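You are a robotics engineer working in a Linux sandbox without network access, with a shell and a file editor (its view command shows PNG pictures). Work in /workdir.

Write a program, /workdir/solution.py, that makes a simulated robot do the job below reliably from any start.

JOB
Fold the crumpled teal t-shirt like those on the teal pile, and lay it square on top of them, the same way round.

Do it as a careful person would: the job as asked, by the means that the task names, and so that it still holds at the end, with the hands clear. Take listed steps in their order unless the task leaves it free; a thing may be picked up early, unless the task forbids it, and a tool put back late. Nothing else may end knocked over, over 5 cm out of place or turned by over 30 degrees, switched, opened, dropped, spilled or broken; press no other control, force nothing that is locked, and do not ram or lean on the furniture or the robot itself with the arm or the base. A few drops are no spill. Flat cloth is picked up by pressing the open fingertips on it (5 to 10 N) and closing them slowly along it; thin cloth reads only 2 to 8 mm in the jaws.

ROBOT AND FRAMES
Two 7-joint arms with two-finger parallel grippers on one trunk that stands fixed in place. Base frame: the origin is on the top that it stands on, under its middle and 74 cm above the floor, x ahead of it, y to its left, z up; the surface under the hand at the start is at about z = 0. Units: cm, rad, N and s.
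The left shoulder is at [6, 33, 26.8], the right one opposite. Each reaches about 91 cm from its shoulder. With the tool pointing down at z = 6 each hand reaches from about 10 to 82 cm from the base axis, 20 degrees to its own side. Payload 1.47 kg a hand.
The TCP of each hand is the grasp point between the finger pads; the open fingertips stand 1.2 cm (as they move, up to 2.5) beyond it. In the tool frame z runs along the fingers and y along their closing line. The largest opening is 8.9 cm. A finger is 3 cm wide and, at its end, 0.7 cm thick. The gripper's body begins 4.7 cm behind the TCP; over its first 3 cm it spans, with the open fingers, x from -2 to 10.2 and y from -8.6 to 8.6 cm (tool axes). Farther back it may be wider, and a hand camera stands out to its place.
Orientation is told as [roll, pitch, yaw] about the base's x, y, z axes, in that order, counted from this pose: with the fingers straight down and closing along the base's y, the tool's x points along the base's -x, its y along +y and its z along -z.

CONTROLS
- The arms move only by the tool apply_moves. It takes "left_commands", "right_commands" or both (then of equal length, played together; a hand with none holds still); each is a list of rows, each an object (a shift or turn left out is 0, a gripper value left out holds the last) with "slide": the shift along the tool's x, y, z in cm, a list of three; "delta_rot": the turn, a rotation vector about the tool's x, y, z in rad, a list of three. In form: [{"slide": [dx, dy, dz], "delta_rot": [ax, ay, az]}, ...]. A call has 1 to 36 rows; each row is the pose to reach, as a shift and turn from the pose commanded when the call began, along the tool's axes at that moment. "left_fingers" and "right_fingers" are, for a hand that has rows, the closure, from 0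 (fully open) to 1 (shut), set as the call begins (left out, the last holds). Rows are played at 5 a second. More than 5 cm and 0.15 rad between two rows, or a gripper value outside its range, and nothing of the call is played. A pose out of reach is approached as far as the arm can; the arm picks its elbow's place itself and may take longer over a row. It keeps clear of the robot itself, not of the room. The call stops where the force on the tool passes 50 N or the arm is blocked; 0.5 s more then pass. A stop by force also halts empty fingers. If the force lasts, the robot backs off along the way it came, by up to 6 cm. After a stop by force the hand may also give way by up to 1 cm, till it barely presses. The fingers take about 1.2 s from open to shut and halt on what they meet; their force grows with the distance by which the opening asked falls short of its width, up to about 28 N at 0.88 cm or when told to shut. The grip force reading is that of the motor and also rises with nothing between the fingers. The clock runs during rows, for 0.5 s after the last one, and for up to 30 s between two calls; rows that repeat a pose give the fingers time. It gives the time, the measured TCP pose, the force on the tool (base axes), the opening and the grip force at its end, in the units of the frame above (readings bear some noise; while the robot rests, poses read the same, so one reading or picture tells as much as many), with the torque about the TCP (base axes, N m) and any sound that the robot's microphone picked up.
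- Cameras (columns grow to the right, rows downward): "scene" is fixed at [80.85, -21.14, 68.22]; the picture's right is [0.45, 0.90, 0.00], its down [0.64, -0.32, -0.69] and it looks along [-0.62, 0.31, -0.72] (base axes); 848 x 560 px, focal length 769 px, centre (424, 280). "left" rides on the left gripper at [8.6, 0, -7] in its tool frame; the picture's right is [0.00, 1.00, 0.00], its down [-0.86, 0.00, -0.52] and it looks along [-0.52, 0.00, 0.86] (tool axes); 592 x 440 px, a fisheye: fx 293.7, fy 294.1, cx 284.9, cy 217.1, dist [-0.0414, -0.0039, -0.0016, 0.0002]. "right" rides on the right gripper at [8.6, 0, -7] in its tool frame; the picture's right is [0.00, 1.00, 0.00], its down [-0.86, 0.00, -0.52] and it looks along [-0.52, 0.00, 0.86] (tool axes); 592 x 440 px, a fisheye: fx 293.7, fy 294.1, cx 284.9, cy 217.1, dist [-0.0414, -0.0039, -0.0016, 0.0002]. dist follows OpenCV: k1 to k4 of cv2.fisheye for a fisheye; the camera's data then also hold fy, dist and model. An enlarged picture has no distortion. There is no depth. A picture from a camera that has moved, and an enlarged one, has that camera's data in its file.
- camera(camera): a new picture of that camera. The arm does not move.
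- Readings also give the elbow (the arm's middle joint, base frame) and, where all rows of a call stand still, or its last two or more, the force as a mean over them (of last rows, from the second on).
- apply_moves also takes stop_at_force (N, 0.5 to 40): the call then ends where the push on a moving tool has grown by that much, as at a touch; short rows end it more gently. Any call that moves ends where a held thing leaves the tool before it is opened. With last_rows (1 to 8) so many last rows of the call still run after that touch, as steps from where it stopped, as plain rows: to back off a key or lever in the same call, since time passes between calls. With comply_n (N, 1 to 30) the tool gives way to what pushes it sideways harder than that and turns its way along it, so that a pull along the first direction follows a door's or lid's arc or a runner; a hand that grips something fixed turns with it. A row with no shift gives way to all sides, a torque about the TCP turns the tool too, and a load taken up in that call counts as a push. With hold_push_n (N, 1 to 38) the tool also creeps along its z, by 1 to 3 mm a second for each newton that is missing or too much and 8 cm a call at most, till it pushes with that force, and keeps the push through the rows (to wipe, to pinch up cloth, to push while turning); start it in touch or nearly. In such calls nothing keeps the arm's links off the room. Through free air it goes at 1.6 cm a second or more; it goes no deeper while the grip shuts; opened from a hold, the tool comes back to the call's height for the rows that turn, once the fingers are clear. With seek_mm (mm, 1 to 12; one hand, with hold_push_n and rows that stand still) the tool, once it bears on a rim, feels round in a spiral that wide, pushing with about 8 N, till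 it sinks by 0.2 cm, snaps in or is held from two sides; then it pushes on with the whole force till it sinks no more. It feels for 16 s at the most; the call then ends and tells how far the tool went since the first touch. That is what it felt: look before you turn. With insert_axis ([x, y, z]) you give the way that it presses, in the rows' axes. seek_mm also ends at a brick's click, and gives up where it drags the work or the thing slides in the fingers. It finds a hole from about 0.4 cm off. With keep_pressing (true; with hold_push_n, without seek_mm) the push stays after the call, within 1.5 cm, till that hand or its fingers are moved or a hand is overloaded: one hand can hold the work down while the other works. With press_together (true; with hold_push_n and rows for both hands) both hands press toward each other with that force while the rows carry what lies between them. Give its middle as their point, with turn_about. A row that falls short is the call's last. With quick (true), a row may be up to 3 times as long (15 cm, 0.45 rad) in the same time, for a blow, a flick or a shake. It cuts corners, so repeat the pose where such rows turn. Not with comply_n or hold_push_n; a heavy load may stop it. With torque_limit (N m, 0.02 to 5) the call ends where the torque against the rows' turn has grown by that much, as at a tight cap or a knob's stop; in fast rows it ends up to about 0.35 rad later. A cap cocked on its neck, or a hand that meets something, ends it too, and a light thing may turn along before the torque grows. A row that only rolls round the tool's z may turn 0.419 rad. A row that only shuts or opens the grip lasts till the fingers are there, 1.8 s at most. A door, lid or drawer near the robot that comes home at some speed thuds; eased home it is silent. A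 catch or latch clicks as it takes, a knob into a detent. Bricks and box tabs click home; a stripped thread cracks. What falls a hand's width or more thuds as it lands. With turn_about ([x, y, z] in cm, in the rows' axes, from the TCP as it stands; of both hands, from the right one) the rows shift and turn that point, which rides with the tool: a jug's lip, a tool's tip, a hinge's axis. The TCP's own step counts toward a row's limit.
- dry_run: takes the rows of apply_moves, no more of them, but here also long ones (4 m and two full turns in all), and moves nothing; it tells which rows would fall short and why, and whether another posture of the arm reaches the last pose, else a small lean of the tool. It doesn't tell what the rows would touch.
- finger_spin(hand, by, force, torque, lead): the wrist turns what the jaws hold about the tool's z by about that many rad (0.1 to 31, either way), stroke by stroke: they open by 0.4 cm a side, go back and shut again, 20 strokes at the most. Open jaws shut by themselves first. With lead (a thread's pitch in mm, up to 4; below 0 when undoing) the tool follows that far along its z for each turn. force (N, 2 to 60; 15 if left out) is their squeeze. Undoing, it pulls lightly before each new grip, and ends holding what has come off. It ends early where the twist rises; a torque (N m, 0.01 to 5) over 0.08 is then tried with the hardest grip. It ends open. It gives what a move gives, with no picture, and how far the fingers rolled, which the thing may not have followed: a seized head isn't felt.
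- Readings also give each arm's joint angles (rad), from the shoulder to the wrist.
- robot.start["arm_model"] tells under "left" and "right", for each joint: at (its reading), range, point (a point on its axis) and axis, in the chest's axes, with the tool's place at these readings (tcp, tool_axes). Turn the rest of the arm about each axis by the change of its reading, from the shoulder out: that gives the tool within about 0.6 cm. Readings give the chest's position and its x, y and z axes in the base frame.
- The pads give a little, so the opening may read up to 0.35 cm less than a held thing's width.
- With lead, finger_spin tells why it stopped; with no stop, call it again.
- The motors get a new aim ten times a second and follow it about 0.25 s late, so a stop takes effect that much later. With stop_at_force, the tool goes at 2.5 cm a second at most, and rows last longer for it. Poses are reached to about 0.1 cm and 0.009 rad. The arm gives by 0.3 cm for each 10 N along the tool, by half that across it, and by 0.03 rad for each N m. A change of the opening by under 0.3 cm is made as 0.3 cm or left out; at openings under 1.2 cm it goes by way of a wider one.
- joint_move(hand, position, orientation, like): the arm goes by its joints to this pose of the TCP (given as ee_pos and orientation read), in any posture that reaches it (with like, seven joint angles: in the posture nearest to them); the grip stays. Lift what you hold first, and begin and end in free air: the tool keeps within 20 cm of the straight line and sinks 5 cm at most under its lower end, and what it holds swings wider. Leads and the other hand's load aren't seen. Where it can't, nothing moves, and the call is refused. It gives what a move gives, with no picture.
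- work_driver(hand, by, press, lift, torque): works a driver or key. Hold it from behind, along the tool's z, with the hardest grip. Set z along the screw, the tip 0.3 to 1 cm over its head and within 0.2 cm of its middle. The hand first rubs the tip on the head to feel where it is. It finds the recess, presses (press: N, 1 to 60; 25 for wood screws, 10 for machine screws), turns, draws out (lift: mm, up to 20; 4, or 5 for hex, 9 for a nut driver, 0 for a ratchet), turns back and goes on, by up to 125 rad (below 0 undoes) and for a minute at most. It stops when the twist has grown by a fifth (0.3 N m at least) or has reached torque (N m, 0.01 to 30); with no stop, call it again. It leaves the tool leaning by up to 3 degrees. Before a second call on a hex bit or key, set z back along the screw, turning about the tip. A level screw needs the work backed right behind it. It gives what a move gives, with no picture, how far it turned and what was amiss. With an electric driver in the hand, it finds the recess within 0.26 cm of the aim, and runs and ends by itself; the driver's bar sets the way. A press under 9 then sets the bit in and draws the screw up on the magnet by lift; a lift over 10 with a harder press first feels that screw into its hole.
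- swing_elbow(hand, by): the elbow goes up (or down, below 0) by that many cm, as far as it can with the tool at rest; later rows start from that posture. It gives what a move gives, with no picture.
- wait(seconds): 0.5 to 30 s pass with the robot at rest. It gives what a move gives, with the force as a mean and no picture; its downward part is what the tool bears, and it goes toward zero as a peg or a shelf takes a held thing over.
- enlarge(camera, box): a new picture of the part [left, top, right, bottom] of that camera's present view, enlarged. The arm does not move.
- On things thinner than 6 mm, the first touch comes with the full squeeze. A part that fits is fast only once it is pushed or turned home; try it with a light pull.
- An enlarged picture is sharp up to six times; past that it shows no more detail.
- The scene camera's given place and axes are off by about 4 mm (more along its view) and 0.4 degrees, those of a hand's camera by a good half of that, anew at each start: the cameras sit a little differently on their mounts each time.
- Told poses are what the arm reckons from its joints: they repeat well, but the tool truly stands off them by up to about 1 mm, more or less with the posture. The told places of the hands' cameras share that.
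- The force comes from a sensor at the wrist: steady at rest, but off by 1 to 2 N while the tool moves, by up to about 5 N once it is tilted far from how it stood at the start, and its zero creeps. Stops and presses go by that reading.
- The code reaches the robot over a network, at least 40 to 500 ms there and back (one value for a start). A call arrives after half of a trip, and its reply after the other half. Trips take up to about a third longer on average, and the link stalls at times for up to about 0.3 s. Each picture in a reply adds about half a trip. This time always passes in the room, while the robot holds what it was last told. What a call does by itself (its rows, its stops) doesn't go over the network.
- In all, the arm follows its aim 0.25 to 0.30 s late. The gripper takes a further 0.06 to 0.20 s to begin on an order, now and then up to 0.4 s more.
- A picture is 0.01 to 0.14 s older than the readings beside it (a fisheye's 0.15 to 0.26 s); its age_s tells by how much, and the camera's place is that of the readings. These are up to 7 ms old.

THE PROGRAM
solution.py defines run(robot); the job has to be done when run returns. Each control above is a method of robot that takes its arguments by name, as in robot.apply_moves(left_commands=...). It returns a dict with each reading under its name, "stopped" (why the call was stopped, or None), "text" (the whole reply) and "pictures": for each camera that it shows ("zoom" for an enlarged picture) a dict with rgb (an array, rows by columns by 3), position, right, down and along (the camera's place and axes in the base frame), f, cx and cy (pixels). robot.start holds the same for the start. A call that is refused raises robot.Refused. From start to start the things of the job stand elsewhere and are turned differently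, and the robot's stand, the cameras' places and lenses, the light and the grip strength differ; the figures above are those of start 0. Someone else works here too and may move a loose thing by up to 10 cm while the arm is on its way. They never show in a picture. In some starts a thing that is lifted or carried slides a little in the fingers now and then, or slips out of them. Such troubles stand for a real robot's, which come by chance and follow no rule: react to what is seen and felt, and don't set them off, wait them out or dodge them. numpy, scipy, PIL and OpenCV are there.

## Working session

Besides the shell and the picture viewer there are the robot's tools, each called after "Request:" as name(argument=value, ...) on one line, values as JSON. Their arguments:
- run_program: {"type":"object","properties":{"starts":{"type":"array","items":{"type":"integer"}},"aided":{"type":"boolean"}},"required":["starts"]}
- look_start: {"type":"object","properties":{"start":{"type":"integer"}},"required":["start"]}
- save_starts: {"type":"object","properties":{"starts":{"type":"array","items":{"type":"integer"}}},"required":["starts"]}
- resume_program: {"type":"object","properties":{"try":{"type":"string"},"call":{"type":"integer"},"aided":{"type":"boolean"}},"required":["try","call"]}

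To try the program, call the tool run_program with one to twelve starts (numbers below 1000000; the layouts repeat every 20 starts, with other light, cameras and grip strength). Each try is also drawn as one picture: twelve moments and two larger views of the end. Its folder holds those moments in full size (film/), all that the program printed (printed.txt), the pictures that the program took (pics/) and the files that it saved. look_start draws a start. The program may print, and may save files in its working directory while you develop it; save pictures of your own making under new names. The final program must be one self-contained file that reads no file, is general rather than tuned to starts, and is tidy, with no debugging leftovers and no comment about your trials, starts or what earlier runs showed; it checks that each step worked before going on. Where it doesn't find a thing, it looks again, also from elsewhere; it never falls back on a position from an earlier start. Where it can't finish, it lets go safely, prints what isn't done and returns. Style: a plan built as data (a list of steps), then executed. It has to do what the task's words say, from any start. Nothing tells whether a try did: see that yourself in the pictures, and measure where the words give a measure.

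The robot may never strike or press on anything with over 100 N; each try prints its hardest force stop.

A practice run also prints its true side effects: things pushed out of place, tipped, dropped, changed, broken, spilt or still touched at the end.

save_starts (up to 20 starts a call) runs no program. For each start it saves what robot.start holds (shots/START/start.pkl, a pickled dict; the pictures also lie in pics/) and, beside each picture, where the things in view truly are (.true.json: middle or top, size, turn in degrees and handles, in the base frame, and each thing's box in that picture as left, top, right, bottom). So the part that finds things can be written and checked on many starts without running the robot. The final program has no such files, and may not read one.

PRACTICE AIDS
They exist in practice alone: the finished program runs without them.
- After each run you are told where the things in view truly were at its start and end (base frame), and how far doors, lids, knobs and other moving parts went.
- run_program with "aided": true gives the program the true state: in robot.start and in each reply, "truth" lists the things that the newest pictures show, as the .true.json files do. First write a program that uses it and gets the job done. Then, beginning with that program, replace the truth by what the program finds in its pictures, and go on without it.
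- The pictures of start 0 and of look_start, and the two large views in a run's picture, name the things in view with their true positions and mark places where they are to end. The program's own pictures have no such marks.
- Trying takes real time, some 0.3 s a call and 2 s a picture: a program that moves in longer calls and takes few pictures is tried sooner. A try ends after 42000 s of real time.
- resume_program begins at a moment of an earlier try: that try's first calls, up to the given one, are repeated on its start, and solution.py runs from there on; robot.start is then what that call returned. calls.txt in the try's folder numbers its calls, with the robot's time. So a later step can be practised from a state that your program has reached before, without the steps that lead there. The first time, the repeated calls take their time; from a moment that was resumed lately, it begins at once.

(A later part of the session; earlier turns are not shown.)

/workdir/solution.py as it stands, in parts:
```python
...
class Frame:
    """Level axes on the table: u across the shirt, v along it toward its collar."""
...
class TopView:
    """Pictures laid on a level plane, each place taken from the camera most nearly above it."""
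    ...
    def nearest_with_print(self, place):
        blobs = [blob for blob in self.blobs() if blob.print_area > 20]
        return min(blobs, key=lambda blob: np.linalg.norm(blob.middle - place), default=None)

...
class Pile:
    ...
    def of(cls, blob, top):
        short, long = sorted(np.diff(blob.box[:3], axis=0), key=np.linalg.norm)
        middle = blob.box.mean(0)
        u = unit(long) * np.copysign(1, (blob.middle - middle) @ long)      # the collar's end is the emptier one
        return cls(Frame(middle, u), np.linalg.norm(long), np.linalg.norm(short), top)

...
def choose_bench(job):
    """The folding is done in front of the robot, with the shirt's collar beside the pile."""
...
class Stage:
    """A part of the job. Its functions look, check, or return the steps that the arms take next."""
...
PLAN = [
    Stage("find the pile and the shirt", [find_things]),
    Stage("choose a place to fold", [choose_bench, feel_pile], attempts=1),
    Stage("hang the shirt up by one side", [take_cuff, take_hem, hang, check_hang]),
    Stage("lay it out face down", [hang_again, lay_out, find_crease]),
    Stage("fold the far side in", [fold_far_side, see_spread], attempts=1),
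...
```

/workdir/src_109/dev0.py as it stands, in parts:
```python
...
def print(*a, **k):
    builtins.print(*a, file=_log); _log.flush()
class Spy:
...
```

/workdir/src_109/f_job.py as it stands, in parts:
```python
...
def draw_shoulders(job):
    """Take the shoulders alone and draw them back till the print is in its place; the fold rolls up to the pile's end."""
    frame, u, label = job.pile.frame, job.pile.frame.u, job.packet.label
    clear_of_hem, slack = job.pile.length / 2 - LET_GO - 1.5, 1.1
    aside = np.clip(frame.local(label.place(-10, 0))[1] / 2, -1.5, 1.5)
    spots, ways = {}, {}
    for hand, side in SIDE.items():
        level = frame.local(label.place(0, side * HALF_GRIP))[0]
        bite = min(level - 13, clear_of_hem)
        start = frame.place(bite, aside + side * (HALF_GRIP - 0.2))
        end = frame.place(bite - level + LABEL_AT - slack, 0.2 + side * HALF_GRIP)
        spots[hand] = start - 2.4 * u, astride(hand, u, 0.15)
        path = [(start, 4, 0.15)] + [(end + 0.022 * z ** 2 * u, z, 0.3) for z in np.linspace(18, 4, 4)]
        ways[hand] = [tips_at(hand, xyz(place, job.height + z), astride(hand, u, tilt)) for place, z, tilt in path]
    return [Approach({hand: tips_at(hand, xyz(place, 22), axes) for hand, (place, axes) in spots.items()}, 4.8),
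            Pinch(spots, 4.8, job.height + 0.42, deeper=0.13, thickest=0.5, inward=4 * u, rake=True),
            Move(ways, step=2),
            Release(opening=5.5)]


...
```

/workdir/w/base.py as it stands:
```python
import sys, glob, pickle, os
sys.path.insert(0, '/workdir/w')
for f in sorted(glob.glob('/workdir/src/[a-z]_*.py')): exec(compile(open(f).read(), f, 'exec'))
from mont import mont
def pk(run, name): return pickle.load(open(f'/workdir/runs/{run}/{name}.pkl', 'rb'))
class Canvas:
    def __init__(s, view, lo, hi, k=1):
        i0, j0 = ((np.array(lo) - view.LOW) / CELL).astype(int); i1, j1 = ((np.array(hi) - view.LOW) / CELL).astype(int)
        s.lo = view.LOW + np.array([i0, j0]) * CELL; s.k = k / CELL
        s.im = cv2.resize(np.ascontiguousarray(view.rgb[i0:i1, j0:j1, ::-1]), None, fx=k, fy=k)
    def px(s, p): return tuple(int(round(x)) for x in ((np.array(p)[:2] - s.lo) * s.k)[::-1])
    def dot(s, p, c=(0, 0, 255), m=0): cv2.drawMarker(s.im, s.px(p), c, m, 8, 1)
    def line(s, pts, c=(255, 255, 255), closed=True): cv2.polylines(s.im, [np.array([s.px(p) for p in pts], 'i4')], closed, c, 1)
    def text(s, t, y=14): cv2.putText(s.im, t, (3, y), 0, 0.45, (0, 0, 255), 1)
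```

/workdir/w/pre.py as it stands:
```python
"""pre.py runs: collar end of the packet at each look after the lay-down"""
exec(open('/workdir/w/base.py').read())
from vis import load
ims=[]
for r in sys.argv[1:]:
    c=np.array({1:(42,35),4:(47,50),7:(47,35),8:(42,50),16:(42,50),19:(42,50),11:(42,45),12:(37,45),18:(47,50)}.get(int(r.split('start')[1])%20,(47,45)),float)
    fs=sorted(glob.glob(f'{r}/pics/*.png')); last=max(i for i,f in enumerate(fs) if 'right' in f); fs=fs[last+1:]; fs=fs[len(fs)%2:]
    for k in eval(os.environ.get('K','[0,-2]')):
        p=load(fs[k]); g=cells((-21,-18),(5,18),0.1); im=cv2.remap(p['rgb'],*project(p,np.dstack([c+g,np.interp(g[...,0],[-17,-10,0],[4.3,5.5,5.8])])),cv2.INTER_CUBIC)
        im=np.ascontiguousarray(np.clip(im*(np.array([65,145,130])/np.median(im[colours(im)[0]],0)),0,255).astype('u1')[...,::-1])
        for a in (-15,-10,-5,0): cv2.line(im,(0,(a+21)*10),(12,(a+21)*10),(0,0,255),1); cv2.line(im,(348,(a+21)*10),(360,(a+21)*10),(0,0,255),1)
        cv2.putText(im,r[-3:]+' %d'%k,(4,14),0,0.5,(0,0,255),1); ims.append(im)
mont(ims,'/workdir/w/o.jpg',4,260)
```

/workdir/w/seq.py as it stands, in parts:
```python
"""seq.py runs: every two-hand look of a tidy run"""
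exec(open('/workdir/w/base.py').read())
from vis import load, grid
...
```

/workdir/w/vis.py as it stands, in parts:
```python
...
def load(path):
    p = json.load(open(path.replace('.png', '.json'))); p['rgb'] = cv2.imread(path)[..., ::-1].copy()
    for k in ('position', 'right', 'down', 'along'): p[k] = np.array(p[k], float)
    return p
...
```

```bash
cd /workdir; python3 w/fin.py $(ls -d runs/109_* | grep -v 417); cp w/o.jpg w/o1.jpg; K=[0,-2] python3 w/pre.py runs/109_start421 runs/108_start401; tail -n 62 runs/109_start421/calls.txt | cut -c1-260; ls runs/109_start421/pics | tail -14
```

```text
109_start400 u -18.2..20.1 (38.4) v -14.8..15.4 (30.1) fill 0.91 h [5.4 6.6 7.2] top 0 neck None
109_start412 u -17.9..19.1 (37.0) v -14.9..13.8 (28.6) fill 0.93 h [5.2 6.2 7.2] top 0 neck None
109_start413 u -19.0..17.0 (36.0) v -16.0..13.8 (29.8) fill 0.89 h [6.  6.8 7.4] top 0 neck None
109_start414 u -18.4..18.6 (37.0) v -14.6..15.0 (29.6) fill 0.92 h [5.4 6.2 6.8] top 0 neck None
109_start415 u -17.6..20.1 (37.8) v -15.1..14.9 (30.0) fill 0.89 h [5.2 7.  7.8] top 0 neck None
109_start416 u -17.2..18.8 (36.0) v -13.9..14.2 (28.1) fill 0.90 h [6.  7.2 8.2] top 0 neck None
109_start418 u -17.6..18.9 (36.5) v -13.8..16.6 (30.4) fill 0.88 h [5.4 6.4 7.6] top 0 neck None
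109_start419 u -18.8..17.0 (35.8) v -15.1..13.9 (29.0) fill 0.93 h [6.  6.8 7.6] top 0 neck None
109_start420 u -17.5..17.6 (35.1) v -15.1..15.5 (30.6) fill 0.86 h [5.8 6.4 7. ] top 0 neck None
109_start421 u -16.8..20.1 (36.9) v -14.5..15.5 (30.0) fill 0.89 h [5.4 6.4 7.6] top 0 neck None
109_start422 u -17.8..19.6 (37.4) v -14.9..15.0 (29.9) fill 0.89 h [5.  6.4 7.2] top 0 neck None
119 183.3 s apply_moves
120 188.9 s apply_moves
121 191.9 s apply_moves
122 193.6 s apply_moves
123 197.4 s apply_moves
124 199.6 s apply_moves
125 203.2 s apply_moves
126 205.4 s apply_moves
127 206.8 s apply_moves
128 211.6 s joint_move
129 213.0 s apply_moves
130 213.1 s camera
131 214.7 s apply_moves
132 214.7 s camera
133 217.5 s apply_moves
134 218.9 s apply_moves
135 221.5 s apply_moves
136 223.3 s apply_moves
137 224.9 s apply_moves
138 226.1 s apply_moves
139 228.7 s apply_moves
140 230.5 s apply_moves
141 232.1 s apply_moves
142 233.2 s apply_moves
143 235.9 s apply_moves
144 237.7 s apply_moves
145 240.0 s apply_moves
146 241.2 s apply_moves
147 243.6 s apply_moves
148 245.7 s apply_moves
149 252.8 s apply_moves
150 256.4 s apply_moves
151 257.6 s apply_moves
152 260.4 s apply_moves
153 262.2 s apply_moves
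154 262.2 s camera
155 263.6 s apply_moves
156 263.7 s camera
157 267.1 s apply_moves
158 268.5 s apply_moves
159 271.1 s apply_moves
160 272.9 s apply_moves
161 274.5 s apply_moves
162 275.7 s apply_moves
163 278.3 s apply_moves
164 280.1 s apply_moves
165 281.7 s apply_moves
166 282.9 s apply_moves
167 285.5 s apply_moves
168 287.3 s apply_moves
169 288.7 s apply_moves
170 289.9 s apply_moves
171 292.5 s apply_moves
172 294.5 s apply_moves
173 301.7 s apply_moves
174 304.1 s apply_moves
175 305.3 s apply_moves
176 307.3 s apply_moves
177 308.3 s apply_moves
178 309.6 s joint_move
179 310.6 s apply_moves
180 314.7 s joint_move
124_left.json
124_left.png
130_left.json
130_left.png
131_right.json
131_right.png
156_left.json
156_left.png
158_left.json
158_left.png
184_left.json
184_left.png
186_left.json
186_left.png
```

View /workdir/w/o1.jpg

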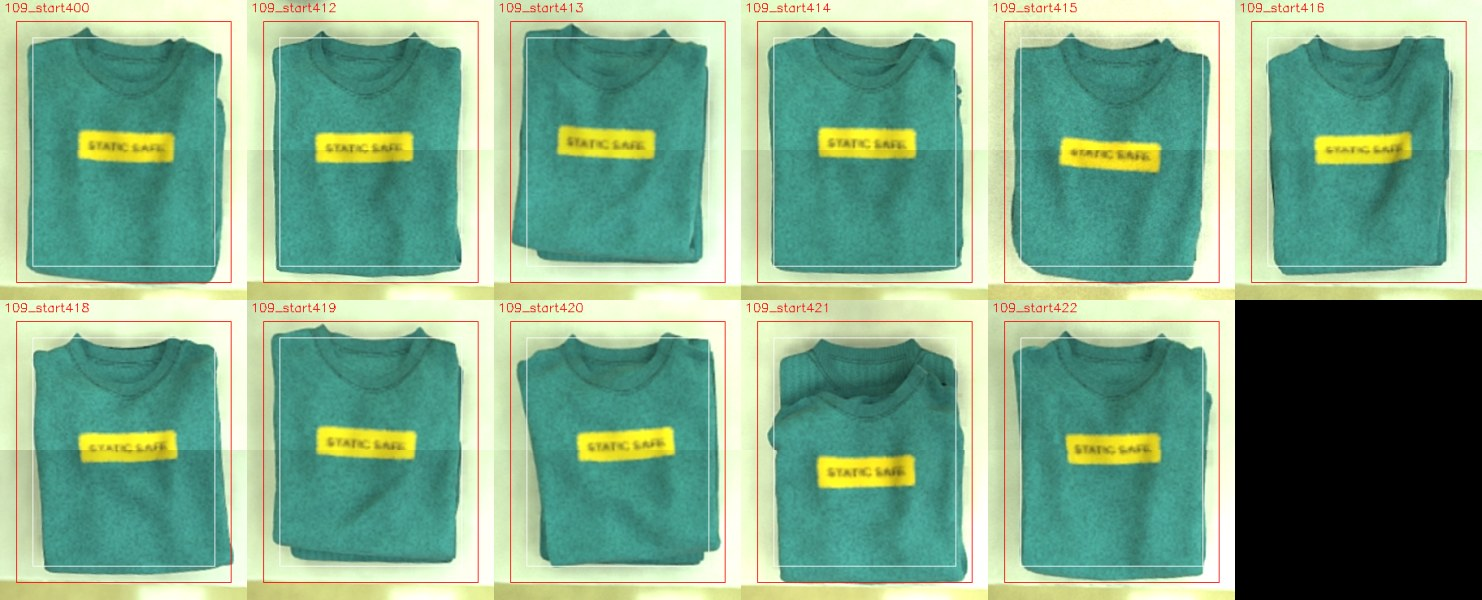

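View /workdir/w/o.jpg

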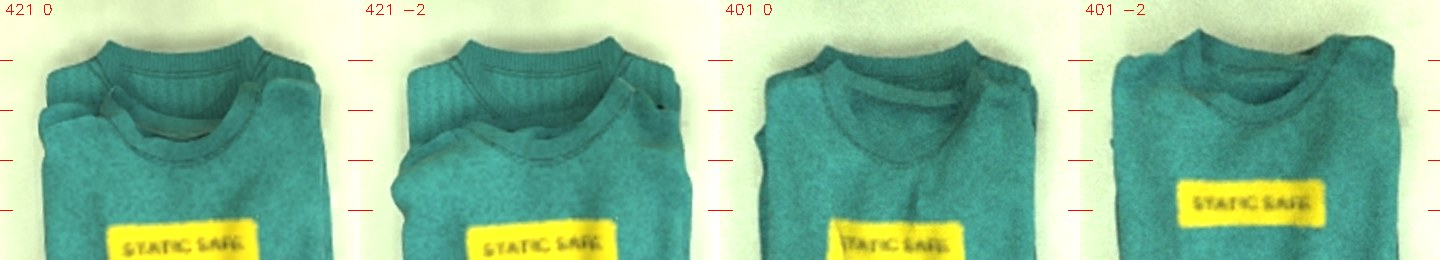

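```bash
cd /workdir && cat w/e_res.py; echo ------; cat w/e.py; echo -----; cat w/rp.py; echo ----; cat w/rq.py; grep -n "# dev" src/*.py | cut -c1-170; ls runs/109_start421
```

```text
_print = print
def print(*a):
    if len(a) == 1 and ": " in str(a[0]): builtins.print(a[0][:150]); _print("SAY", *a)
    else: _print(*a)
def tell(flat):
    print("flat", flat.frame, "len %.1f" % flat.length, "med %.1f" % (flat.top - np.median([flat.ends(a)[0] for a in range(-20, -2)])), "collar", flat.neck(), flat.collar(), "sides", [np.round(flat.sides(b), 1).tolist() for b in np.arange(-6, flat.end, -9)])
def tell_packet(job):
    lab = job.packet.label
    print("label", job.pile.frame.local(lab.origin) - job.pile.frame.local(job.pile.label.origin), "%.1f" % np.degrees(heading(lab.u) - heading(job.pile.frame.u)), "abs", job.pile.frame.local(lab.origin))
    truth(job.arms.robot, "packet")
class Shot:
    def do(self, arms):
        pic = getattr(arms, "sc", None) or arms.robot.camera(camera="scene")["pictures"]["scene"]
        arms.sc = pic
        u, v = project(pic, xyz(CENTRE + (-8, 0), 6))
        u = min(u, 848 - 125)
        arms.robot.enlarge(camera="scene", box=np.clip([u - 125, v - 90, u + 125, v + 90], 0, [848, 560] * 2).astype(int).tolist())
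        truth(arms.robot, "shot")
shot = lambda job: [Shot()]
def stroke(job, b=9, tilt=0.2, path=((6.5, 8), (6, 2.6), (0, 2.1), (-6, 1.8), (-6, 9))):
    frame = Frame(job.pile.frame.place(job.pile.length / 2 - LET_GO, 0), job.pile.frame.u)
    ways = {hand: [tips_at(hand, xyz(frame.place(a, side * b), job.height + h), astride(hand, frame.u, tilt)) for a, h in path] for hand, side in SIDE.items()}
    return [Approach({h: w[0] for h, w in ways.items()}, 0), Move({h: w[1:] for h, w in ways.items()}, step=2)]
LAY = {1: (42, 35), 4: (47, 50), 7: (47, 35), 8: (42, 50), 16: (42, 50), 19: (42, 50), 11: (42, 45), 12: (37, 45), 18: (47, 50)}
def resume(job):
    global CENTRE
    c = np.array(LAY.get(START % 20, (47, 45)), float); CENTRE = c
    job.pile = Pile(Frame(c + (0.4, 0), BASE.u), 35.3, 28.2, 3.5, Frame(c + (0.8, 0), BASE.u)); job.bench = Frame(np.array([min(43.5, c[0] + 6), min(c[1] - 19.4, 26)]), BASE.u)
    job.arms.holding = set(HANDS); job.height = 3.71
real_run = run
def run(robot):
    np.set_printoptions(precision=2, suppress=True, legacy="1.25")
    if robot.start["t"] > 1:
        PLAN[:] = [Stage("x", [resume] + PARTS, attempts=1)] + PLAN[len(PLAN) - LAST:]
    real_run(Spy(robot))
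------
_print = print
def print(*a):
    if len(a) == 1 and ": " in str(a[0]): builtins.print(a[0][:150]); _print("SAY", *a)
    else: _print(*a)
def tell(flat):
    print("flat", flat.frame, "len %.1f" % flat.length, "med %.1f" % (flat.top - np.median([flat.ends(a)[0] for a in range(-20, -2)])), "collar", flat.neck(), flat.collar(), "sides", [np.round(flat.sides(b), 1).tolist() for b in np.arange(-6, flat.end, -9)])
def tell_packet(job):
    lab = job.packet.label
    print("label", job.pile.frame.local(lab.origin) - job.pile.frame.local(job.pile.label.origin), "%.1f" % np.degrees(heading(lab.u) - heading(job.pile.frame.u)), "abs", job.pile.frame.local(lab.origin))
    truth(job.arms.robot, "packet")
real_run = run
def run(robot):
    np.set_printoptions(precision=2, suppress=True, legacy="1.25")
    vary(); real_run(Spy(robot))
-----
"""rp.py runs: redraw pinches"""
import re,sys,os
for r in sys.argv[1:]:
    if not os.path.exists(f'{r}/log.txt'): continue
    log=open(f'{r}/log.txt').read()
    parts=re.findall(r'== draw_shoulders\n(.*?)(?=\n== |\Z)',log,re.S)
    if not parts: continue
    lab=re.findall(r'\nlabel \[\s*(\S+)\s+(\S+)\s*\] (\S+)',log)
    s=r[5:8]+'_'+r[-3:]+' felt %s lab '%re.findall(r'felt (\S{4})',log)[-1:]+' > '.join('%.1f,%.1f,%s'%(float(a),float(b),c) for a,b,c in lab)
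    for p in parts:
        rows=[re.findall(r'(\S+),(\S+),(\S+) o\S+ F(\S+),(\S+),(\S+) w(\S+) g(\S+)',l) for l in p.split('\n') if l.startswith('#')]
        for k,h in enumerate('LR'):
            s+=' '+h
            for a,b in zip(rows,rows[1:]):
                if float(a[k][6])>2 and float(b[k][6])<2: s+=' [%s/%s w%s]'%(a[k][5],b[k][5],b[k][6])
        s+=' |'
    print(s)
----
import re,sys,os,numpy as np
for r in sys.argv[1:]:
    if not os.path.exists(f'{r}/log.txt'): continue
    log=open(f'{r}/log.txt').read(); sol=open(f'{r}/solution.py').read()
    parts=re.findall(r'== draw_shoulders\n(.*?)(?=\n== |\Z)',log,re.S)
    if not parts: continue
    lg=float(re.search(r'LET_GO = (\S+)',sol)[1])
    lab=re.findall(r'\nlabel \[.*?\] (\S+) abs \[\s*(\S+)\s+(\S+)\s*\]',log)
    if not lab: continue
    dr=float(re.search(r'dragged (\S+)',log)[1]); dr=dr if dr>0.6 else 0
    ang,a,b=map(float,lab[0]); a+=dr
    s=r[5:8]+'_'+r[-3:]+' (%4.1f,%4.1f,%5.1f)'%(a,b,ang)+'>(%4.1f,%4.1f,%5.1f) dr%.1f'%(float(lab[-1][1]),float(lab[-1][2]),float(lab[-1][0]),dr)
    rows=[re.findall(r'(\S+),(\S+),(\S+) o(\S+) F(\S+),(\S+),(\S+) w(\S+) g(\S+)',l) for l in parts[0].split('\n') if l.startswith('#')]
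    for k,(h,sd) in enumerate((('L',1),('R',-1))):
        level=a-sd*11.7*np.sin(np.radians(ang)); bite=min(level-13.3,17.7-lg-3.1)
        s+=' %s %4.1f'%(h,bite-level+13.3)
        for p,q in zip(rows,rows[1:]):
            if float(p[k][7])>2 and float(q[k][7])<2: s+=' [%s w%s%s]'%(q[k][6],q[k][7],' o'+q[k][3][:-5] if k else '')
    print(s)
src/f_job.py:44:                    save_pics("pile%03d" % self.arms.robot.n, pics)  # dev
src/f_job.py:57:                save_pics("look%03d" % self.arms.robot.n, pics)  # dev
src/f_job.py:65:        tell(self.flat)  # dev
src/f_job.py:91:    print("pile", pile.frame, pile.length, pile.width, pile.top, "bench", job.bench)  # dev
src/f_job.py:99:    print("felt", job.height)  # dev
src/f_job.py:115:    print("cuff", heap.cuff, crest, height, "hem", heap.hem)  # dev
src/f_job.py:148:    print("span", job.arms.span())  # dev
src/f_job.py:205:    save_pics("mid%03d" % job.arms.robot.n, pics)  # dev
src/f_job.py:215:    print("collar at", near, far, job.crease)  # dev
src/f_job.py:274:    print("near", places, "width", job.width)  # dev
src/f_job.py:297:    print("cuff", cuff, "side", -job.width)  # dev
src/f_job.py:325:    print("carry", carry); job.carry = carry  # dev
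src/f_job.py:422:    tell_packet(job)  # dev
src/f_job.py:431:    print("dragged %.1f" % dragged)  # dev
src/f_job.py:476:                    print("==", part.__name__)  # dev
src/f_job.py:517:    print("end ")  # dev
calls.txt
film
film.png
pics
printed.txt
solution.py
```

```bash
cd /workdir && grep -h "^felt" runs/10[0-4]_*/log.txt runs/09*/log.txt | cut -c6-9 | sort | uniq -c | tr '\n' ';'; python3 w/rq.py runs/104_* runs/103_* 2>/dev/null | cut -c1-220; python3 - <<'E'
exec(open('/workdir/w/base.py').read())
from vis import load
ps=[load(f'/workdir/runs/109_start421/pics/{n}_left.png') for n in ('122','124')]
p=Pile.of(TopView(ps,3.0).nearest_with_print(np.array([42,35])),3.5); print(p)
s=open('/workdir/w/e.py').read(); s=s[:s.index('real_run = run')]
open('/workdir/w/e_421.py','w').write(s+f'''
def resume(job):
    job.pile = Pile(Frame(np.array({p.frame.origin.tolist()}), np.array({p.frame.u.tolist()})), {p.length}, {p.width}, 3.5); job.pile.label = job.pile.frame
    job.height = 3.71; choose_bench(job)
real_run = run
def run(robot):
    np.set_printoptions(precision=2, suppress=True, legacy="1.25")
    PLAN[:] = [Stage("x", [resume, see_packet, follow_pile], attempts=1)] + PLAN[-1:]
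    PLAN[-1].attempts = 1
    real_run(Spy(robot))
''')
E
cat src/[a-z]_*.py src/dev0.py w/e_421.py > solution.py; python3 -m pyflakes solution.py
```

```text
      1 3.63;      2 3.66;      3 3.67;      1 3.68;      3 3.69;      4 3.70;      6 3.71;      3 3.72;      4 3.73;      1 3.74;      2 3.75;      1 3.76;      4 3.77;      1 3.80;104_373 ( 3.0, 0.1,  1.5)>( 3.6, 0.7,  3.1) dr0.0 L -0.3 [3.4 w0.23] R -0.9 [2.9 w0.0 o-0.15,-0.04] [3.5 w0.0 o-0.15,-0.03] [4.3 w0.0 o-0.15,-0.05] [3.2 w0.0 o-0.14,-0.05]
104_374 ( 2.5, 1.1,  6.2)>(-1.6,-0.4, -0.5) dr0.0 L  0.0 [2.4 w0.16] R -1.4 [-0.2 w0.0 o-0.15,-0.03] [0.6 w0.0 o-0.15,-0.03] [2.8 w0.26 o-0.14,-0.04]
104_376 ( 3.2, 0.0, -0.2)>(-0.0,-0.2, -1.8) dr0.0 L -0.9 [3.3 w0.0] [5.7 w0.2] R -0.8 [2.7 w0.2 o-0.15,-0.15]
104_378 ( 2.4,-0.2,  0.2)>(-0.8,-0.3,  0.3) dr0.0 L  0.0 [4.7 w0.25] R  0.0 [3.6 w0.28 o-0.14,-0.20]
104_379 ( 3.7,-0.2,  0.4)>(-0.2,-0.2,  1.0) dr0.0 L -1.2 [3.3 w0.24] R -1.3 [1.2 w0.0 o-0.14,-0.13] [1.6 w0.08 o-0.15,-0.15]
104_380 ( 2.6,-0.3,  0.1)>(-0.7,-0.2,  1.0) dr0.0 L -0.2 [1.0 w0.28] R -0.2 [3.5 w0.32 o-0.14,0.01]
104_381 (-0.7,-8.0, -1.3)>( 1.6,-8.6, -8.1) dr4.6 L  0.0 [0.1 w0.0] [0.2 w0.0] [0.1 w0.0] [0.2 w0.0] R  0.0 [0.0 w0.0 o-0.13,0.01] [0.0 w0.0 o-0.14,0.04] [0.1 w0.0 o-0.14,0.03] [0.0 w0.0 o-0.14,0.03]
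104_382 ( 0.2, 1.6, 10.3)>(-1.2, 0.3,  8.1) dr0.0 L  0.0 [0.0 w0.0] [0.2 w0.0] [3.4 w0.33] R  0.0 [-0.1 w0.0 o-0.15,-0.07] [2.9 w0.4 o-0.14,-0.07]
104_383 ( 3.2, 0.4,  3.3)>(-0.8, 0.0, -4.3) dr0.0 L -0.2 [7.9 w0.23] R -1.5 [0.7 w0.0 o-0.15,-0.03] [0.7 w0.0 o-0.15,-0.03] [1.5 w0.0 o-0.15,-0.06] [2.6 w0.0 o-0.14,-0.05]
104_384 ( 2.9,-0.2,  0.8)>(-0.7,-0.1,  1.8) dr0.0 L -0.3 [2.1 w0.32] R -0.7 [3.7 w0.36 o-0.15,-0.24]
104_386 ( 2.0,-0.6, -3.9)>( 0.4,-0.5, -2.7) dr0.0 L -0.4 [3.3 w0.24] R  0.0 [1.0 w0.31 o-0.14,0.03]
Pile(frame=Frame(origin=array([42.49999619, 35.09999847]), u=array([1., 0.])), length=np.float64(35.399993896484375), width=np.float64(28.199996948242188), top=3.5, label=None, pics=None)
python3.13: No module named pyflakes
```

Request:
resume_program(try="109_start421", call=128, aided=true)

```text
start 421: the program ran to its end; ended at 253 s after 25 calls; force stops 0; side effects: none; picture: runs/110_start421/film.png
truly, at the start (base frame, cm): teal t-shirt middle [46.5, -11.9, 2.0], its own corners (two of the hem, then the upper outer ends) [[59.4, -9.2, 0.2], [55.0, -6.4, 0.2], [54.7, -9.7, 0.5], [49.8, -5.6, 6.8]], the middle of its top edge [44.5, -36.6, 0.8], 26% lying open; folded teal t-shirt middle [42.0, 34.9, 2.9], turned 91.0 degrees; folded teal t-shirt middle [41.4, 35.7, 0.9], turned 89.0 degrees
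truly, at the end (base frame, cm): teal t-shirt middle [45.3, 35.2, 5.4], its own corners (two of the hem, then the upper outer ends) [[32.6, 28.4, 4.7], [32.9, 44.4, 4.1], [42.8, 36.9, 4.4], [41.1, 32.9, 4.7]], the middle of its top edge [27.1, 35.8, 4.1], 30% lying open; folded teal t-shirt middle [42.0, 35.0, 2.9], turned 91.0 degrees; folded teal t-shirt middle [41.4, 35.7, 0.9], turned 89.0 degrees
```

```bash
cd /workdir && cp w/sol_109.py solution.py; python3 w/rq.py runs/110_start421; sed -E 's/ j\S+ e\S+//g' runs/110_start421/log.txt | grep -v TRUTH | cut -c1-200
```

```text
110_421 ( 2.8, 0.0,  1.4)>(-0.6, 0.3,  2.1) dr0.0 L -0.1 [9.7 w0.29] R -0.6 [3.1 w0.0 o-0.14,0.03] [3.7 w0.0 o-0.15,0.03] [3.3 w0.08 o-0.15,0.03]
== resume
pile Frame(origin=array([42.5, 35.1]), u=array([1., 0.])) 35.399993896484375 28.199996948242188 3.5 bench Frame(origin=array([43.5, 15.5]), u=array([1., 0.]))
== see_packet
#1 t=212 apply 36.6,50.0,32.0 o-0.00,0.00,1.57 F-0.3,-0.5,0.4 w5.51 g0 | 38.5,-4.6,30.1 o-0.00,0.00,1.77 F0.0,-0.1,-0.1 w5.49 g0
#2 t=214 apply 37.6,44.8,38.1 o0.00,0.35,1.58 F-0.2,-0.2,0.4 w8.89 g0 | 38.5,-4.6,30.1 o-0.00,0.00,1.77 F0.1,-0.1,0.0 w5.49 g0
#4 t=215 apply 47.5,44.8,38.0 o0.00,0.35,1.57 F-0.1,-0.7,0.5 w8.89 g0 | 38.5,-4.6,30.1 o-0.00,0.00,1.77 F0.2,-0.1,0.0 w5.49 g0
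label [2.76 0.02] 1.4 abs [2.76 0.02]
== follow_pile
dragged 0.2
== draw_shoulders
#6 t=218 apply 29.3,46.5,24.5 o-0.15,-0.00,1.57 F-0.3,-0.5,0.1 w4.81 g0 | 29.7,23.6,24.4 o-0.14,0.03,1.77 F0.8,0.1,-0.4 w4.76 g0
#7 t=220 apply 29.3,46.5,11.7 o-0.10,0.04,1.57 F-0.2,-0.4,0.2 w4.76 g0 | 29.9,23.4,11.9 o-0.15,0.03,1.77 F0.6,0.1,-0.4 w4.76 g0
#8 t=222 apply 29.4,46.6,6.8 o-0.10,0.03,1.57 F0.0,-0.1,2.6 w4.81 g0 | 29.7,23.6,7.0 o-0.14,0.03,1.77 F0.6,0.3,0.8 w4.76 g1
#9 t=224 apply 31.7,46.5,6.9 o-0.10,0.03,1.58 F-4.1,-1.0,9.7 w0.29 g23 | 32.2,23.6,7.1 o-0.14,0.03,1.77 F-0.9,1.2,3.1 w0.0 g16
#10 t=226 apply 31.7,46.5,6.9 o-0.10,0.03,1.58 F-4.0,-0.8,9.3 w0.23 g23 | 32.2,23.4,6.9 o-0.15,0.03,1.77 F-0.6,-0.4,1.0 w3.95 g0
#11 t=227 apply 31.7,46.5,6.9 o-0.10,0.03,1.58 F-3.9,-0.7,9.3 w0.23 g23 | 30.8,23.5,11.7 o-0.14,0.03,1.77 F0.6,0.2,-0.6 w5.28 g0
#12 t=229 apply 31.7,46.5,6.9 o-0.10,0.03,1.58 F-3.9,-0.8,9.3 w0.23 g23 | 30.9,23.6,6.8 o-0.15,0.03,1.77 F0.4,-0.2,1.4 w5.28 g0
#13 t=231 apply 31.7,46.5,6.9 o-0.10,0.03,1.58 F-4.0,-0.8,9.3 w0.23 g23 | 33.3,23.5,6.9 o-0.15,0.03,1.77 F-1.6,0.4,3.7 w0.0 g19
#14 t=234 apply 31.7,46.5,6.9 o-0.10,0.03,1.58 F-4.0,-0.8,9.4 w0.23 g23 | 33.2,23.5,7.0 o-0.15,0.03,1.77 F0.0,-0.4,0.0 w4.0 g0
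#15 t=235 apply 31.7,46.5,6.9 o-0.10,0.03,1.58 F-4.0,-0.8,9.4 w0.23 g23 | 32.0,23.4,11.3 o-0.15,0.03,1.77 F0.2,0.4,-0.7 w5.8 g0
#16 t=237 apply 31.7,46.5,6.9 o-0.10,0.03,1.58 F-3.9,-0.8,8.8 w0.23 g23 | 31.9,23.5,6.5 o-0.14,0.03,1.77 F0.5,-0.6,1.4 w5.8 g0
#17 t=239 apply 31.7,46.5,6.9 o-0.10,0.03,1.58 F-3.5,-0.7,9.1 w0.29 g23 | 34.5,23.7,6.9 o-0.15,0.03,1.77 F-1.5,0.5,3.3 w0.08 g23
#18 t=244 apply 27.6,47.3,9.9 o-0.11,0.12,1.58 F-0.1,0.0,0.2 w0.23 g23 | 27.3,23.5,9.9 o-0.29,0.06,1.76 F1.2,0.1,-0.8 w0.08 g23
#19 t=246 apply 27.6,47.3,9.9 o-0.11,0.12,1.58 F-0.1,-0.3,0.2 w5.51 g0 | 27.3,23.4,9.9 o-0.29,0.06,1.76 F0.8,0.0,-0.9 w5.51 g0
#20 t=247 apply 27.2,47.8,21.9 o-0.11,0.12,1.58 F0.0,-0.4,0.1 w5.51 g0 | 26.2,23.4,21.7 o-0.29,0.06,1.76 F1.3,-0.6,-0.8 w5.51 g0
== check_square
#21 t=249 apply 27.2,47.8,21.8 o-0.11,0.12,1.58 F-0.1,-0.4,0.1 w5.51 g0 | 38.4,-4.5,29.9 o0.00,-0.01,1.77 F0.5,-0.1,0.2 w5.51 g0
#22 t=251 apply 37.5,44.7,38.1 o-0.00,0.35,1.57 F-0.1,-0.2,0.5 w8.89 g0 | 38.5,-4.4,29.9 o0.00,-0.00,1.77 F0.1,0.0,0.0 w5.51 g0
#24 t=253 apply 47.5,44.8,38.0 o0.00,0.35,1.57 F0.2,-0.1,0.6 w8.89 g0 | 38.5,-4.4,29.9 o0.00,-0.00,1.77 F0.2,0.0,0.0 w5.51 g0
label [-0.64  0.32] 2.1 abs [-0.64  0.32]
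end 
```

```bash
cd /workdir && sed -i 's/deeper=0.13, thickest=0.5/deeper=0.22, thickest=0.5/' src/f_job.py && sh mk.sh final && diff w/sol_109.py solution.py; cp solution.py w/sol_111.py; grep -c -E "# dev|Spy|pickle|truth|open\(" solution.py; wc -l solution.py
```

```text
1188c1188
<             Pinch(spots, 4.8, job.height + 0.42, deeper=0.13, thickest=0.5, inward=4 * u, rake=True),
---
>             Pinch(spots, 4.8, job.height + 0.42, deeper=0.22, thickest=0.5, inward=4 * u, rake=True),
0
1252 solution.py
```

Request:
run_program(starts=[423,424,425,426,427,428,429,430,431,432], aided=false)

```text
start 423: the program ran to its end; ended at 298 s after 158 calls; force stops 0; side effects: none; picture: runs/111_start423/film.png
truly, at the start (base frame, cm): teal t-shirt middle [51.4, -4.4, 2.0], its own corners (two of the hem, then the upper outer ends) [[64.6, -3.5, 0.2], [60.6, -0.2, 0.2], [59.9, -3.4, 0.5], [55.6, 1.3, 6.8]], the middle of its top edge [46.0, -28.6, 0.8], 26% lying open; folded teal t-shirt middle [47.0, 45.0, 2.9], turned 91.0 degrees; folded teal t-shirt middle [46.4, 45.7, 0.9], turned 89.0 degrees
truly, at the end (base frame, cm): teal t-shirt middle [50.0, 44.6, 5.3], its own corners (two of the hem, then the upper outer ends) [[36.7, 39.0, 4.4], [41.9, 55.6, 4.7], [44.1, 44.8, 4.4], [41.2, 48.1, 5.7]], the middle of its top edge [31.4, 44.7, 4.1], 30% lying open; folded teal t-shirt middle [47.0, 45.0, 2.9], turned 91.0 degrees; folded teal t-shirt middle [46.4, 45.7, 0.9], turned 89.0 degrees

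start 424: the program ran to its end; ended at 246 s after 150 calls; force stops 0; side effects: none; picture: runs/111_start424/film.png
truly, at the start (base frame, cm): teal t-shirt middle [47.1, 2.4, 2.0], its own corners (two of the hem, then the upper outer ends) [[60.2, 3.5, 0.2], [56.3, 6.8, 0.2], [55.5, 3.6, 0.5], [51.2, 8.2, 6.8]], the middle of its top edge [41.9, -21.8, 0.8], 26% lying open
truly, at the end (base frame, cm): teal t-shirt middle [48.8, 50.1, 5.3], its own corners (two of the hem, then the upper outer ends) [[36.2, 43.5, 4.7], [35.7, 57.7, 5.0], [44.5, 48.6, 4.4], [44.6, 49.6, 5.7]], the middle of its top edge [31.1, 50.6, 4.1], 29% lying open; folded teal t-shirt middle [47.0, 49.9, 2.9], turned 91.0 degrees; folded teal t-shirt middle [46.4, 50.7, 0.9], turned 89.0 degrees

start 425: the program ran to its end; ended at 37 s after 23 calls; force stops 0; side effects: none; picture: runs/111_start425/film.png
truly, at the start (base frame, cm): teal t-shirt middle [25.7, -3.0, 2.0], its own corners (two of the hem, then the upper outer ends) [[35.5, -11.9, 0.2], [35.2, -6.7, 0.2], [32.3, -8.4, 0.5], [32.8, -2.0, 6.8]], the middle of its top edge [4.5, -15.7, 0.8], 26% lying open; folded teal t-shirt middle [58.0, 33.9, 2.9], turned 46.0 degrees; folded teal t-shirt middle [58.0, 34.8, 0.9], turned 44.0 degrees
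truly, at the end (base frame, cm): teal t-shirt middle [25.7, -3.0, 2.0], its own corners (two of the hem, then the upper outer ends) [[35.5, -11.9, 0.2], [35.2, -6.7, 0.2], [32.3, -8.4, 0.5], [32.8, -2.0, 6.8]], the middle of its top edge [4.5, -15.7, 0.8], 26% lying open; folded teal t-shirt middle [58.0, 33.9, 2.9], turned 46.0 degrees; folded teal t-shirt middle [58.0, 34.8, 0.9], turned 44.0 degrees
Gave up: there is no room to spread the shirt between the pile and the robot. Not done: choose a place to fold; hang the shirt up by one side; lay it out face down; fold the far side in; hang it smooth; fold the near side in; turn the sleeve in; bring the hem within reach; fold the hem up; lay the shirt on the pile; draw it square.

start 426: the program ran to its end; ended at 297 s after 174 calls; force stops 0; side effects: none; picture: runs/111_start426/film.png
truly, at the start (base frame, cm): teal t-shirt middle [49.4, -3.4, 2.0], its own corners (two of the hem, then the upper outer ends) [[62.5, -1.5, 0.2], [58.3, 1.5, 0.2], [57.7, -1.7, 0.5], [53.1, 2.7, 6.8]], the middle of its top edge [45.8, -27.9, 0.8], 26% lying open; folded teal t-shirt middle [47.0, 45.0, 2.9], turned 91.0 degrees; folded teal t-shirt middle [46.4, 45.7, 0.9], turned 89.0 degrees
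truly, at the end (base frame, cm): teal t-shirt middle [49.8, 45.1, 5.3], its own corners (two of the hem, then the upper outer ends) [[38.4, 37.2, 5.3], [37.5, 55.8, 4.7], [47.9, 48.5, 4.4], [41.7, 45.2, 4.7]], the middle of its top edge [31.9, 45.7, 4.1], 29% lying open; folded teal t-shirt middle [47.1, 45.0, 2.9], turned 91.0 degrees; folded teal t-shirt middle [46.4, 45.7, 0.9], turned 89.0 degrees
draw it square: the fingers did not catch the cloth

start 427: the program ran to its end; ended at 298 s after 169 calls; force stops 0; side effects: none; picture: runs/111_start427/film.png
truly, at the start (base frame, cm): teal t-shirt middle [49.2, -9.0, 2.0], its own corners (two of the hem, then the upper outer ends) [[62.4, -8.9, 0.2], [58.7, -5.4, 0.2], [57.7, -8.5, 0.5], [53.7, -3.5, 6.8]], the middle of its top edge [42.3, -32.8, 0.8], 26% lying open; folded teal t-shirt middle [47.0, 35.0, 2.9], turned 91.0 degrees; folded teal t-shirt middle [46.4, 35.7, 0.9], turned 89.0 degrees
truly, at the end (base frame, cm): teal t-shirt middle [47.0, 33.8, 5.5], its own corners (two of the hem, then the upper outer ends) [[28.2, 26.1, 5.2], [37.4, 35.2, 4.9], [45.9, 31.3, 4.5], [43.6, 39.3, 7.1]], the middle of its top edge [30.9, 33.9, 4.1], 26% lying open; folded teal t-shirt middle [47.0, 34.9, 2.9], turned 91.0 degrees; folded teal t-shirt middle [46.4, 35.7, 0.9], turned 89.0 degrees
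hang it smooth: the hem is curled

start 428: the program ran to its end; ended at 265 s after 150 calls; force stops 0; side effects: none; picture: runs/111_start428/film.png
truly, at the start (base frame, cm): teal t-shirt middle [43.0, 5.1, 2.0], its own corners (two of the hem, then the upper outer ends) [[55.2, 10.2, 0.2], [50.4, 12.1, 0.2], [50.7, 8.8, 0.5], [45.1, 11.9, 6.8]], the middle of its top edge [45.5, -19.5, 0.8], 26% lying open; folded teal t-shirt middle [42.0, 49.9, 2.9], turned 91.0 degrees; folded teal t-shirt middle [41.4, 50.7, 0.9], turned 89.0 degrees
truly, at the end (base frame, cm): teal t-shirt middle [44.6, 51.6, 5.4], its own corners (two of the hem, then the upper outer ends) [[33.8, 45.8, 5.0], [32.0, 60.6, 4.1], [38.9, 51.3, 5.5], [38.4, 54.1, 6.4]], the middle of its top edge [25.5, 49.4, 4.1], 31% lying open; folded teal t-shirt middle [43.3, 51.1, 2.9], turned 98.0 degrees; folded teal t-shirt middle [42.8, 51.1, 0.9], turned 95.0 degrees

start 429: the program ran to its end; ended at 244 s after 145 calls; force stops 0; side effects: none; picture: runs/111_start429/film.png
truly, at the start (base frame, cm): teal t-shirt middle [47.6, -0.4, 2.0], its own corners (two of the hem, then the upper outer ends) [[60.8, -1.4, 0.2], [57.3, 2.5, 0.2], [56.1, -0.6, 0.5], [52.5, 4.7, 6.8]], the middle of its top edge [38.8, -23.5, 0.8], 26% lying open; folded teal t-shirt middle [47.0, 45.0, 2.9], turned 91.0 degrees; folded teal t-shirt middle [46.4, 45.7, 0.9], turned 89.0 degrees
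truly, at the end (base frame, cm): teal t-shirt middle [48.6, 45.2, 5.1], its own corners (two of the hem, then the upper outer ends) [[37.2, 39.3, 4.7], [38.1, 54.1, 5.2], [42.1, 45.5, 4.4], [40.6, 47.6, 6.5]], the middle of its top edge [29.9, 44.6, 4.1], 31% lying open; folded teal t-shirt middle [47.0, 45.0, 2.9], turned 91.0 degrees; folded teal t-shirt middle [46.4, 45.7, 0.9], turned 89.0 degrees

start 430: the program ran to its end; ended at 274 s after 150 calls; force stops 0; side effects: none; picture: runs/111_start430/film.png
truly, at the start (base frame, cm): teal t-shirt middle [45.5, -2.2, 2.0], its own corners (two of the hem, then the upper outer ends) [[58.3, 0.7, 0.2], [53.9, 3.4, 0.2], [53.7, 0.1, 0.5], [48.7, 4.1, 6.8]], the middle of its top edge [43.7, -26.8, 0.8], 26% lying open; folded teal t-shirt middle [47.0, 44.9, 2.9], turned 91.0 degrees
truly, at the end (base frame, cm): teal t-shirt middle [47.0, 44.6, 5.6], its own corners (two of the hem, then the upper outer ends) [[31.0, 37.2, 4.1], [39.9, 55.2, 5.1], [44.3, 46.2, 5.2], [40.5, 45.8, 5.2]], the middle of its top edge [28.1, 46.5, 3.7], 28% lying open; folded teal t-shirt middle [47.0, 44.9, 2.9], turned 91.0 degrees; folded teal t-shirt middle [46.4, 45.7, 0.9], turned 89.0 degrees

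start 431: the program ran to its end; ended at 295 s after 155 calls; force stops 0; side effects: none; picture: runs/111_start431/film.png
truly, at the start (base frame, cm): teal t-shirt middle [44.0, 2.6, 2.0], its own corners (two of the hem, then the upper outer ends) [[57.2, 3.2, 0.2], [53.3, 6.6, 0.2], [52.5, 3.5, 0.5], [48.2, 8.3, 6.8]], the middle of its top edge [38.1, -21.4, 0.8], 26% lying open; folded teal t-shirt middle [42.0, 44.9, 2.9], turned 91.0 degrees; folded teal t-shirt middle [41.4, 45.7, 0.9], turned 89.0 degrees
truly, at the end (base frame, cm): teal t-shirt middle [44.0, 44.9, 5.5], its own corners (two of the hem, then the upper outer ends) [[26.4, 37.3, 5.8], [31.4, 54.2, 4.1], [42.2, 45.9, 5.7], [37.2, 47.8, 6.0]], the middle of its top edge [25.9, 44.7, 4.1], 30% lying open; folded teal t-shirt middle [42.0, 44.9, 2.9], turned 91.0 degrees; folded teal t-shirt middle [41.4, 45.7, 0.9], turned 89.0 degrees
hang it smooth: the hem is curled
hang it smooth: the hem is curled

start 432: the program ran to its end; ended at 275 s after 141 calls; force stops 0; side effects: none; picture: runs/111_start432/film.png
truly, at the start (base frame, cm): teal t-shirt middle [43.6, -1.8, 2.0], its own corners (two of the hem, then the upper outer ends) [[56.6, 0.2, 0.2], [52.4, 3.2, 0.2], [51.9, -0.1, 0.5], [47.2, 4.3, 6.8]], the middle of its top edge [40.2, -26.3, 0.8], 26% lying open; folded teal t-shirt middle [37.0, 44.9, 2.9], turned 91.0 degrees; folded teal t-shirt middle [36.4, 45.7, 0.9], turned 89.0 degrees
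truly, at the end (base frame, cm): teal t-shirt middle [39.5, 45.7, 5.2], its own corners (two of the hem, then the upper outer ends) [[27.4, 38.6, 4.6], [27.1, 55.1, 4.5], [34.3, 50.2, 4.4], [32.3, 44.1, 5.8]], the middle of its top edge [20.7, 45.0, 4.1], 32% lying open; folded teal t-shirt middle [36.4, 45.0, 2.9], turned 89.0 degrees; folded teal t-shirt middle [36.1, 45.8, 0.9], turned 88.0 degrees
```

```bash
cd /workdir; cmp solution.py w/sol_111.py && echo same; python3 w/fin.py $(ls -d runs/111_* | grep -v 425)
```

```text
same
111_start423 u -17.1..19.6 (36.8) v -14.6..14.4 (29.0) fill 0.91 h [5.6 6.6 7.4] top 0 neck None
111_start424 u -17.9..18.2 (36.1) v -15.8..15.2 (31.0) fill 0.87 h [4.  4.8 5.6] top 0 neck None
111_start426 u -17.0..19.1 (36.1) v -14.8..14.5 (29.2) fill 0.93 h [5.  6.2 7.4] top 0 neck None
111_start427 u -18.8..17.1 (35.9) v -15.2..13.6 (28.9) fill 0.89 h [5.8 6.6 7.4] top 0 neck None
111_start428 u -18.1..19.4 (37.5) v -14.2..17.6 (31.9) fill 0.85 h [4.6 6.  7.2] top 0 neck None
111_start429 u -18.9..18.6 (37.5) v -15.0..15.5 (30.5) fill 0.90 h [4.8 5.8 7. ] top 0 neck None
111_start430 u -19.5..17.9 (37.4) v -14.5..14.1 (28.6) fill 0.88 h [5.2 7.2 8.2] top 0 neck None
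111_start431 u -18.0..18.4 (36.4) v -15.2..15.0 (30.2) fill 0.91 h [5.8 7.  8.2] top 0 neck None
111_start432 u -17.2..19.4 (36.6) v -15.0..16.6 (31.6) fill 0.90 h [4.6 6.  7. ] top 0 neck None
```

View /workdir/w/o.jpg

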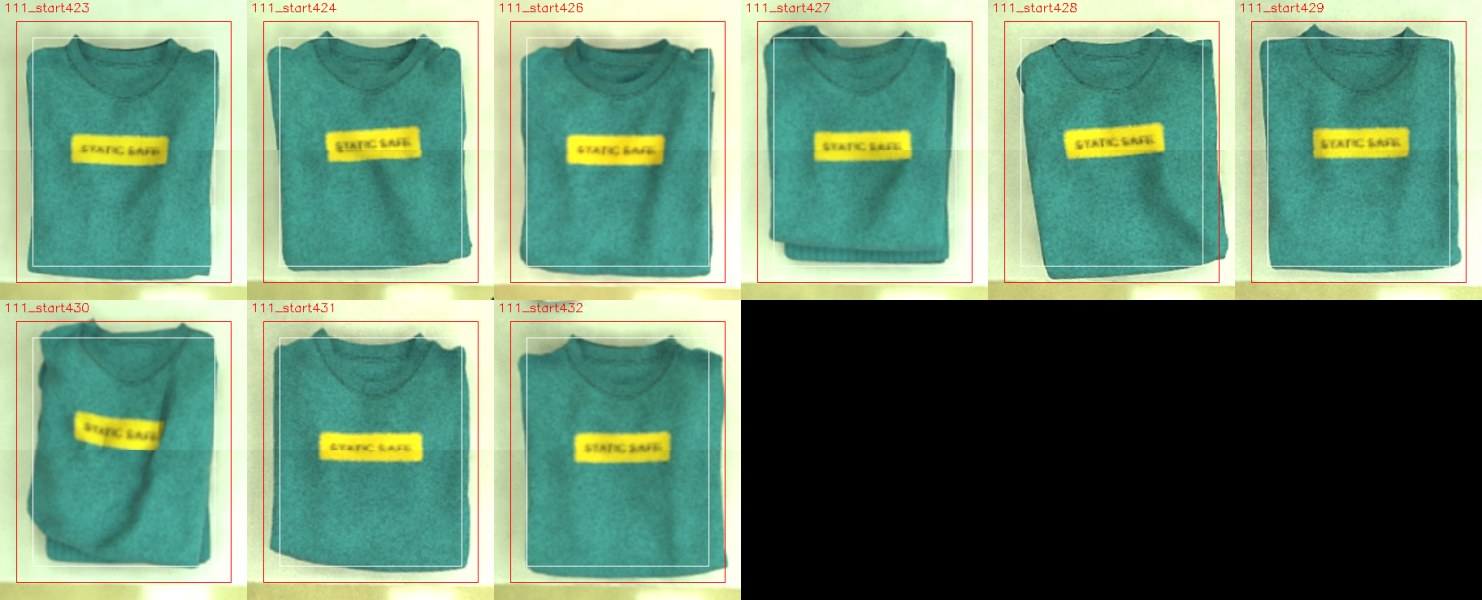

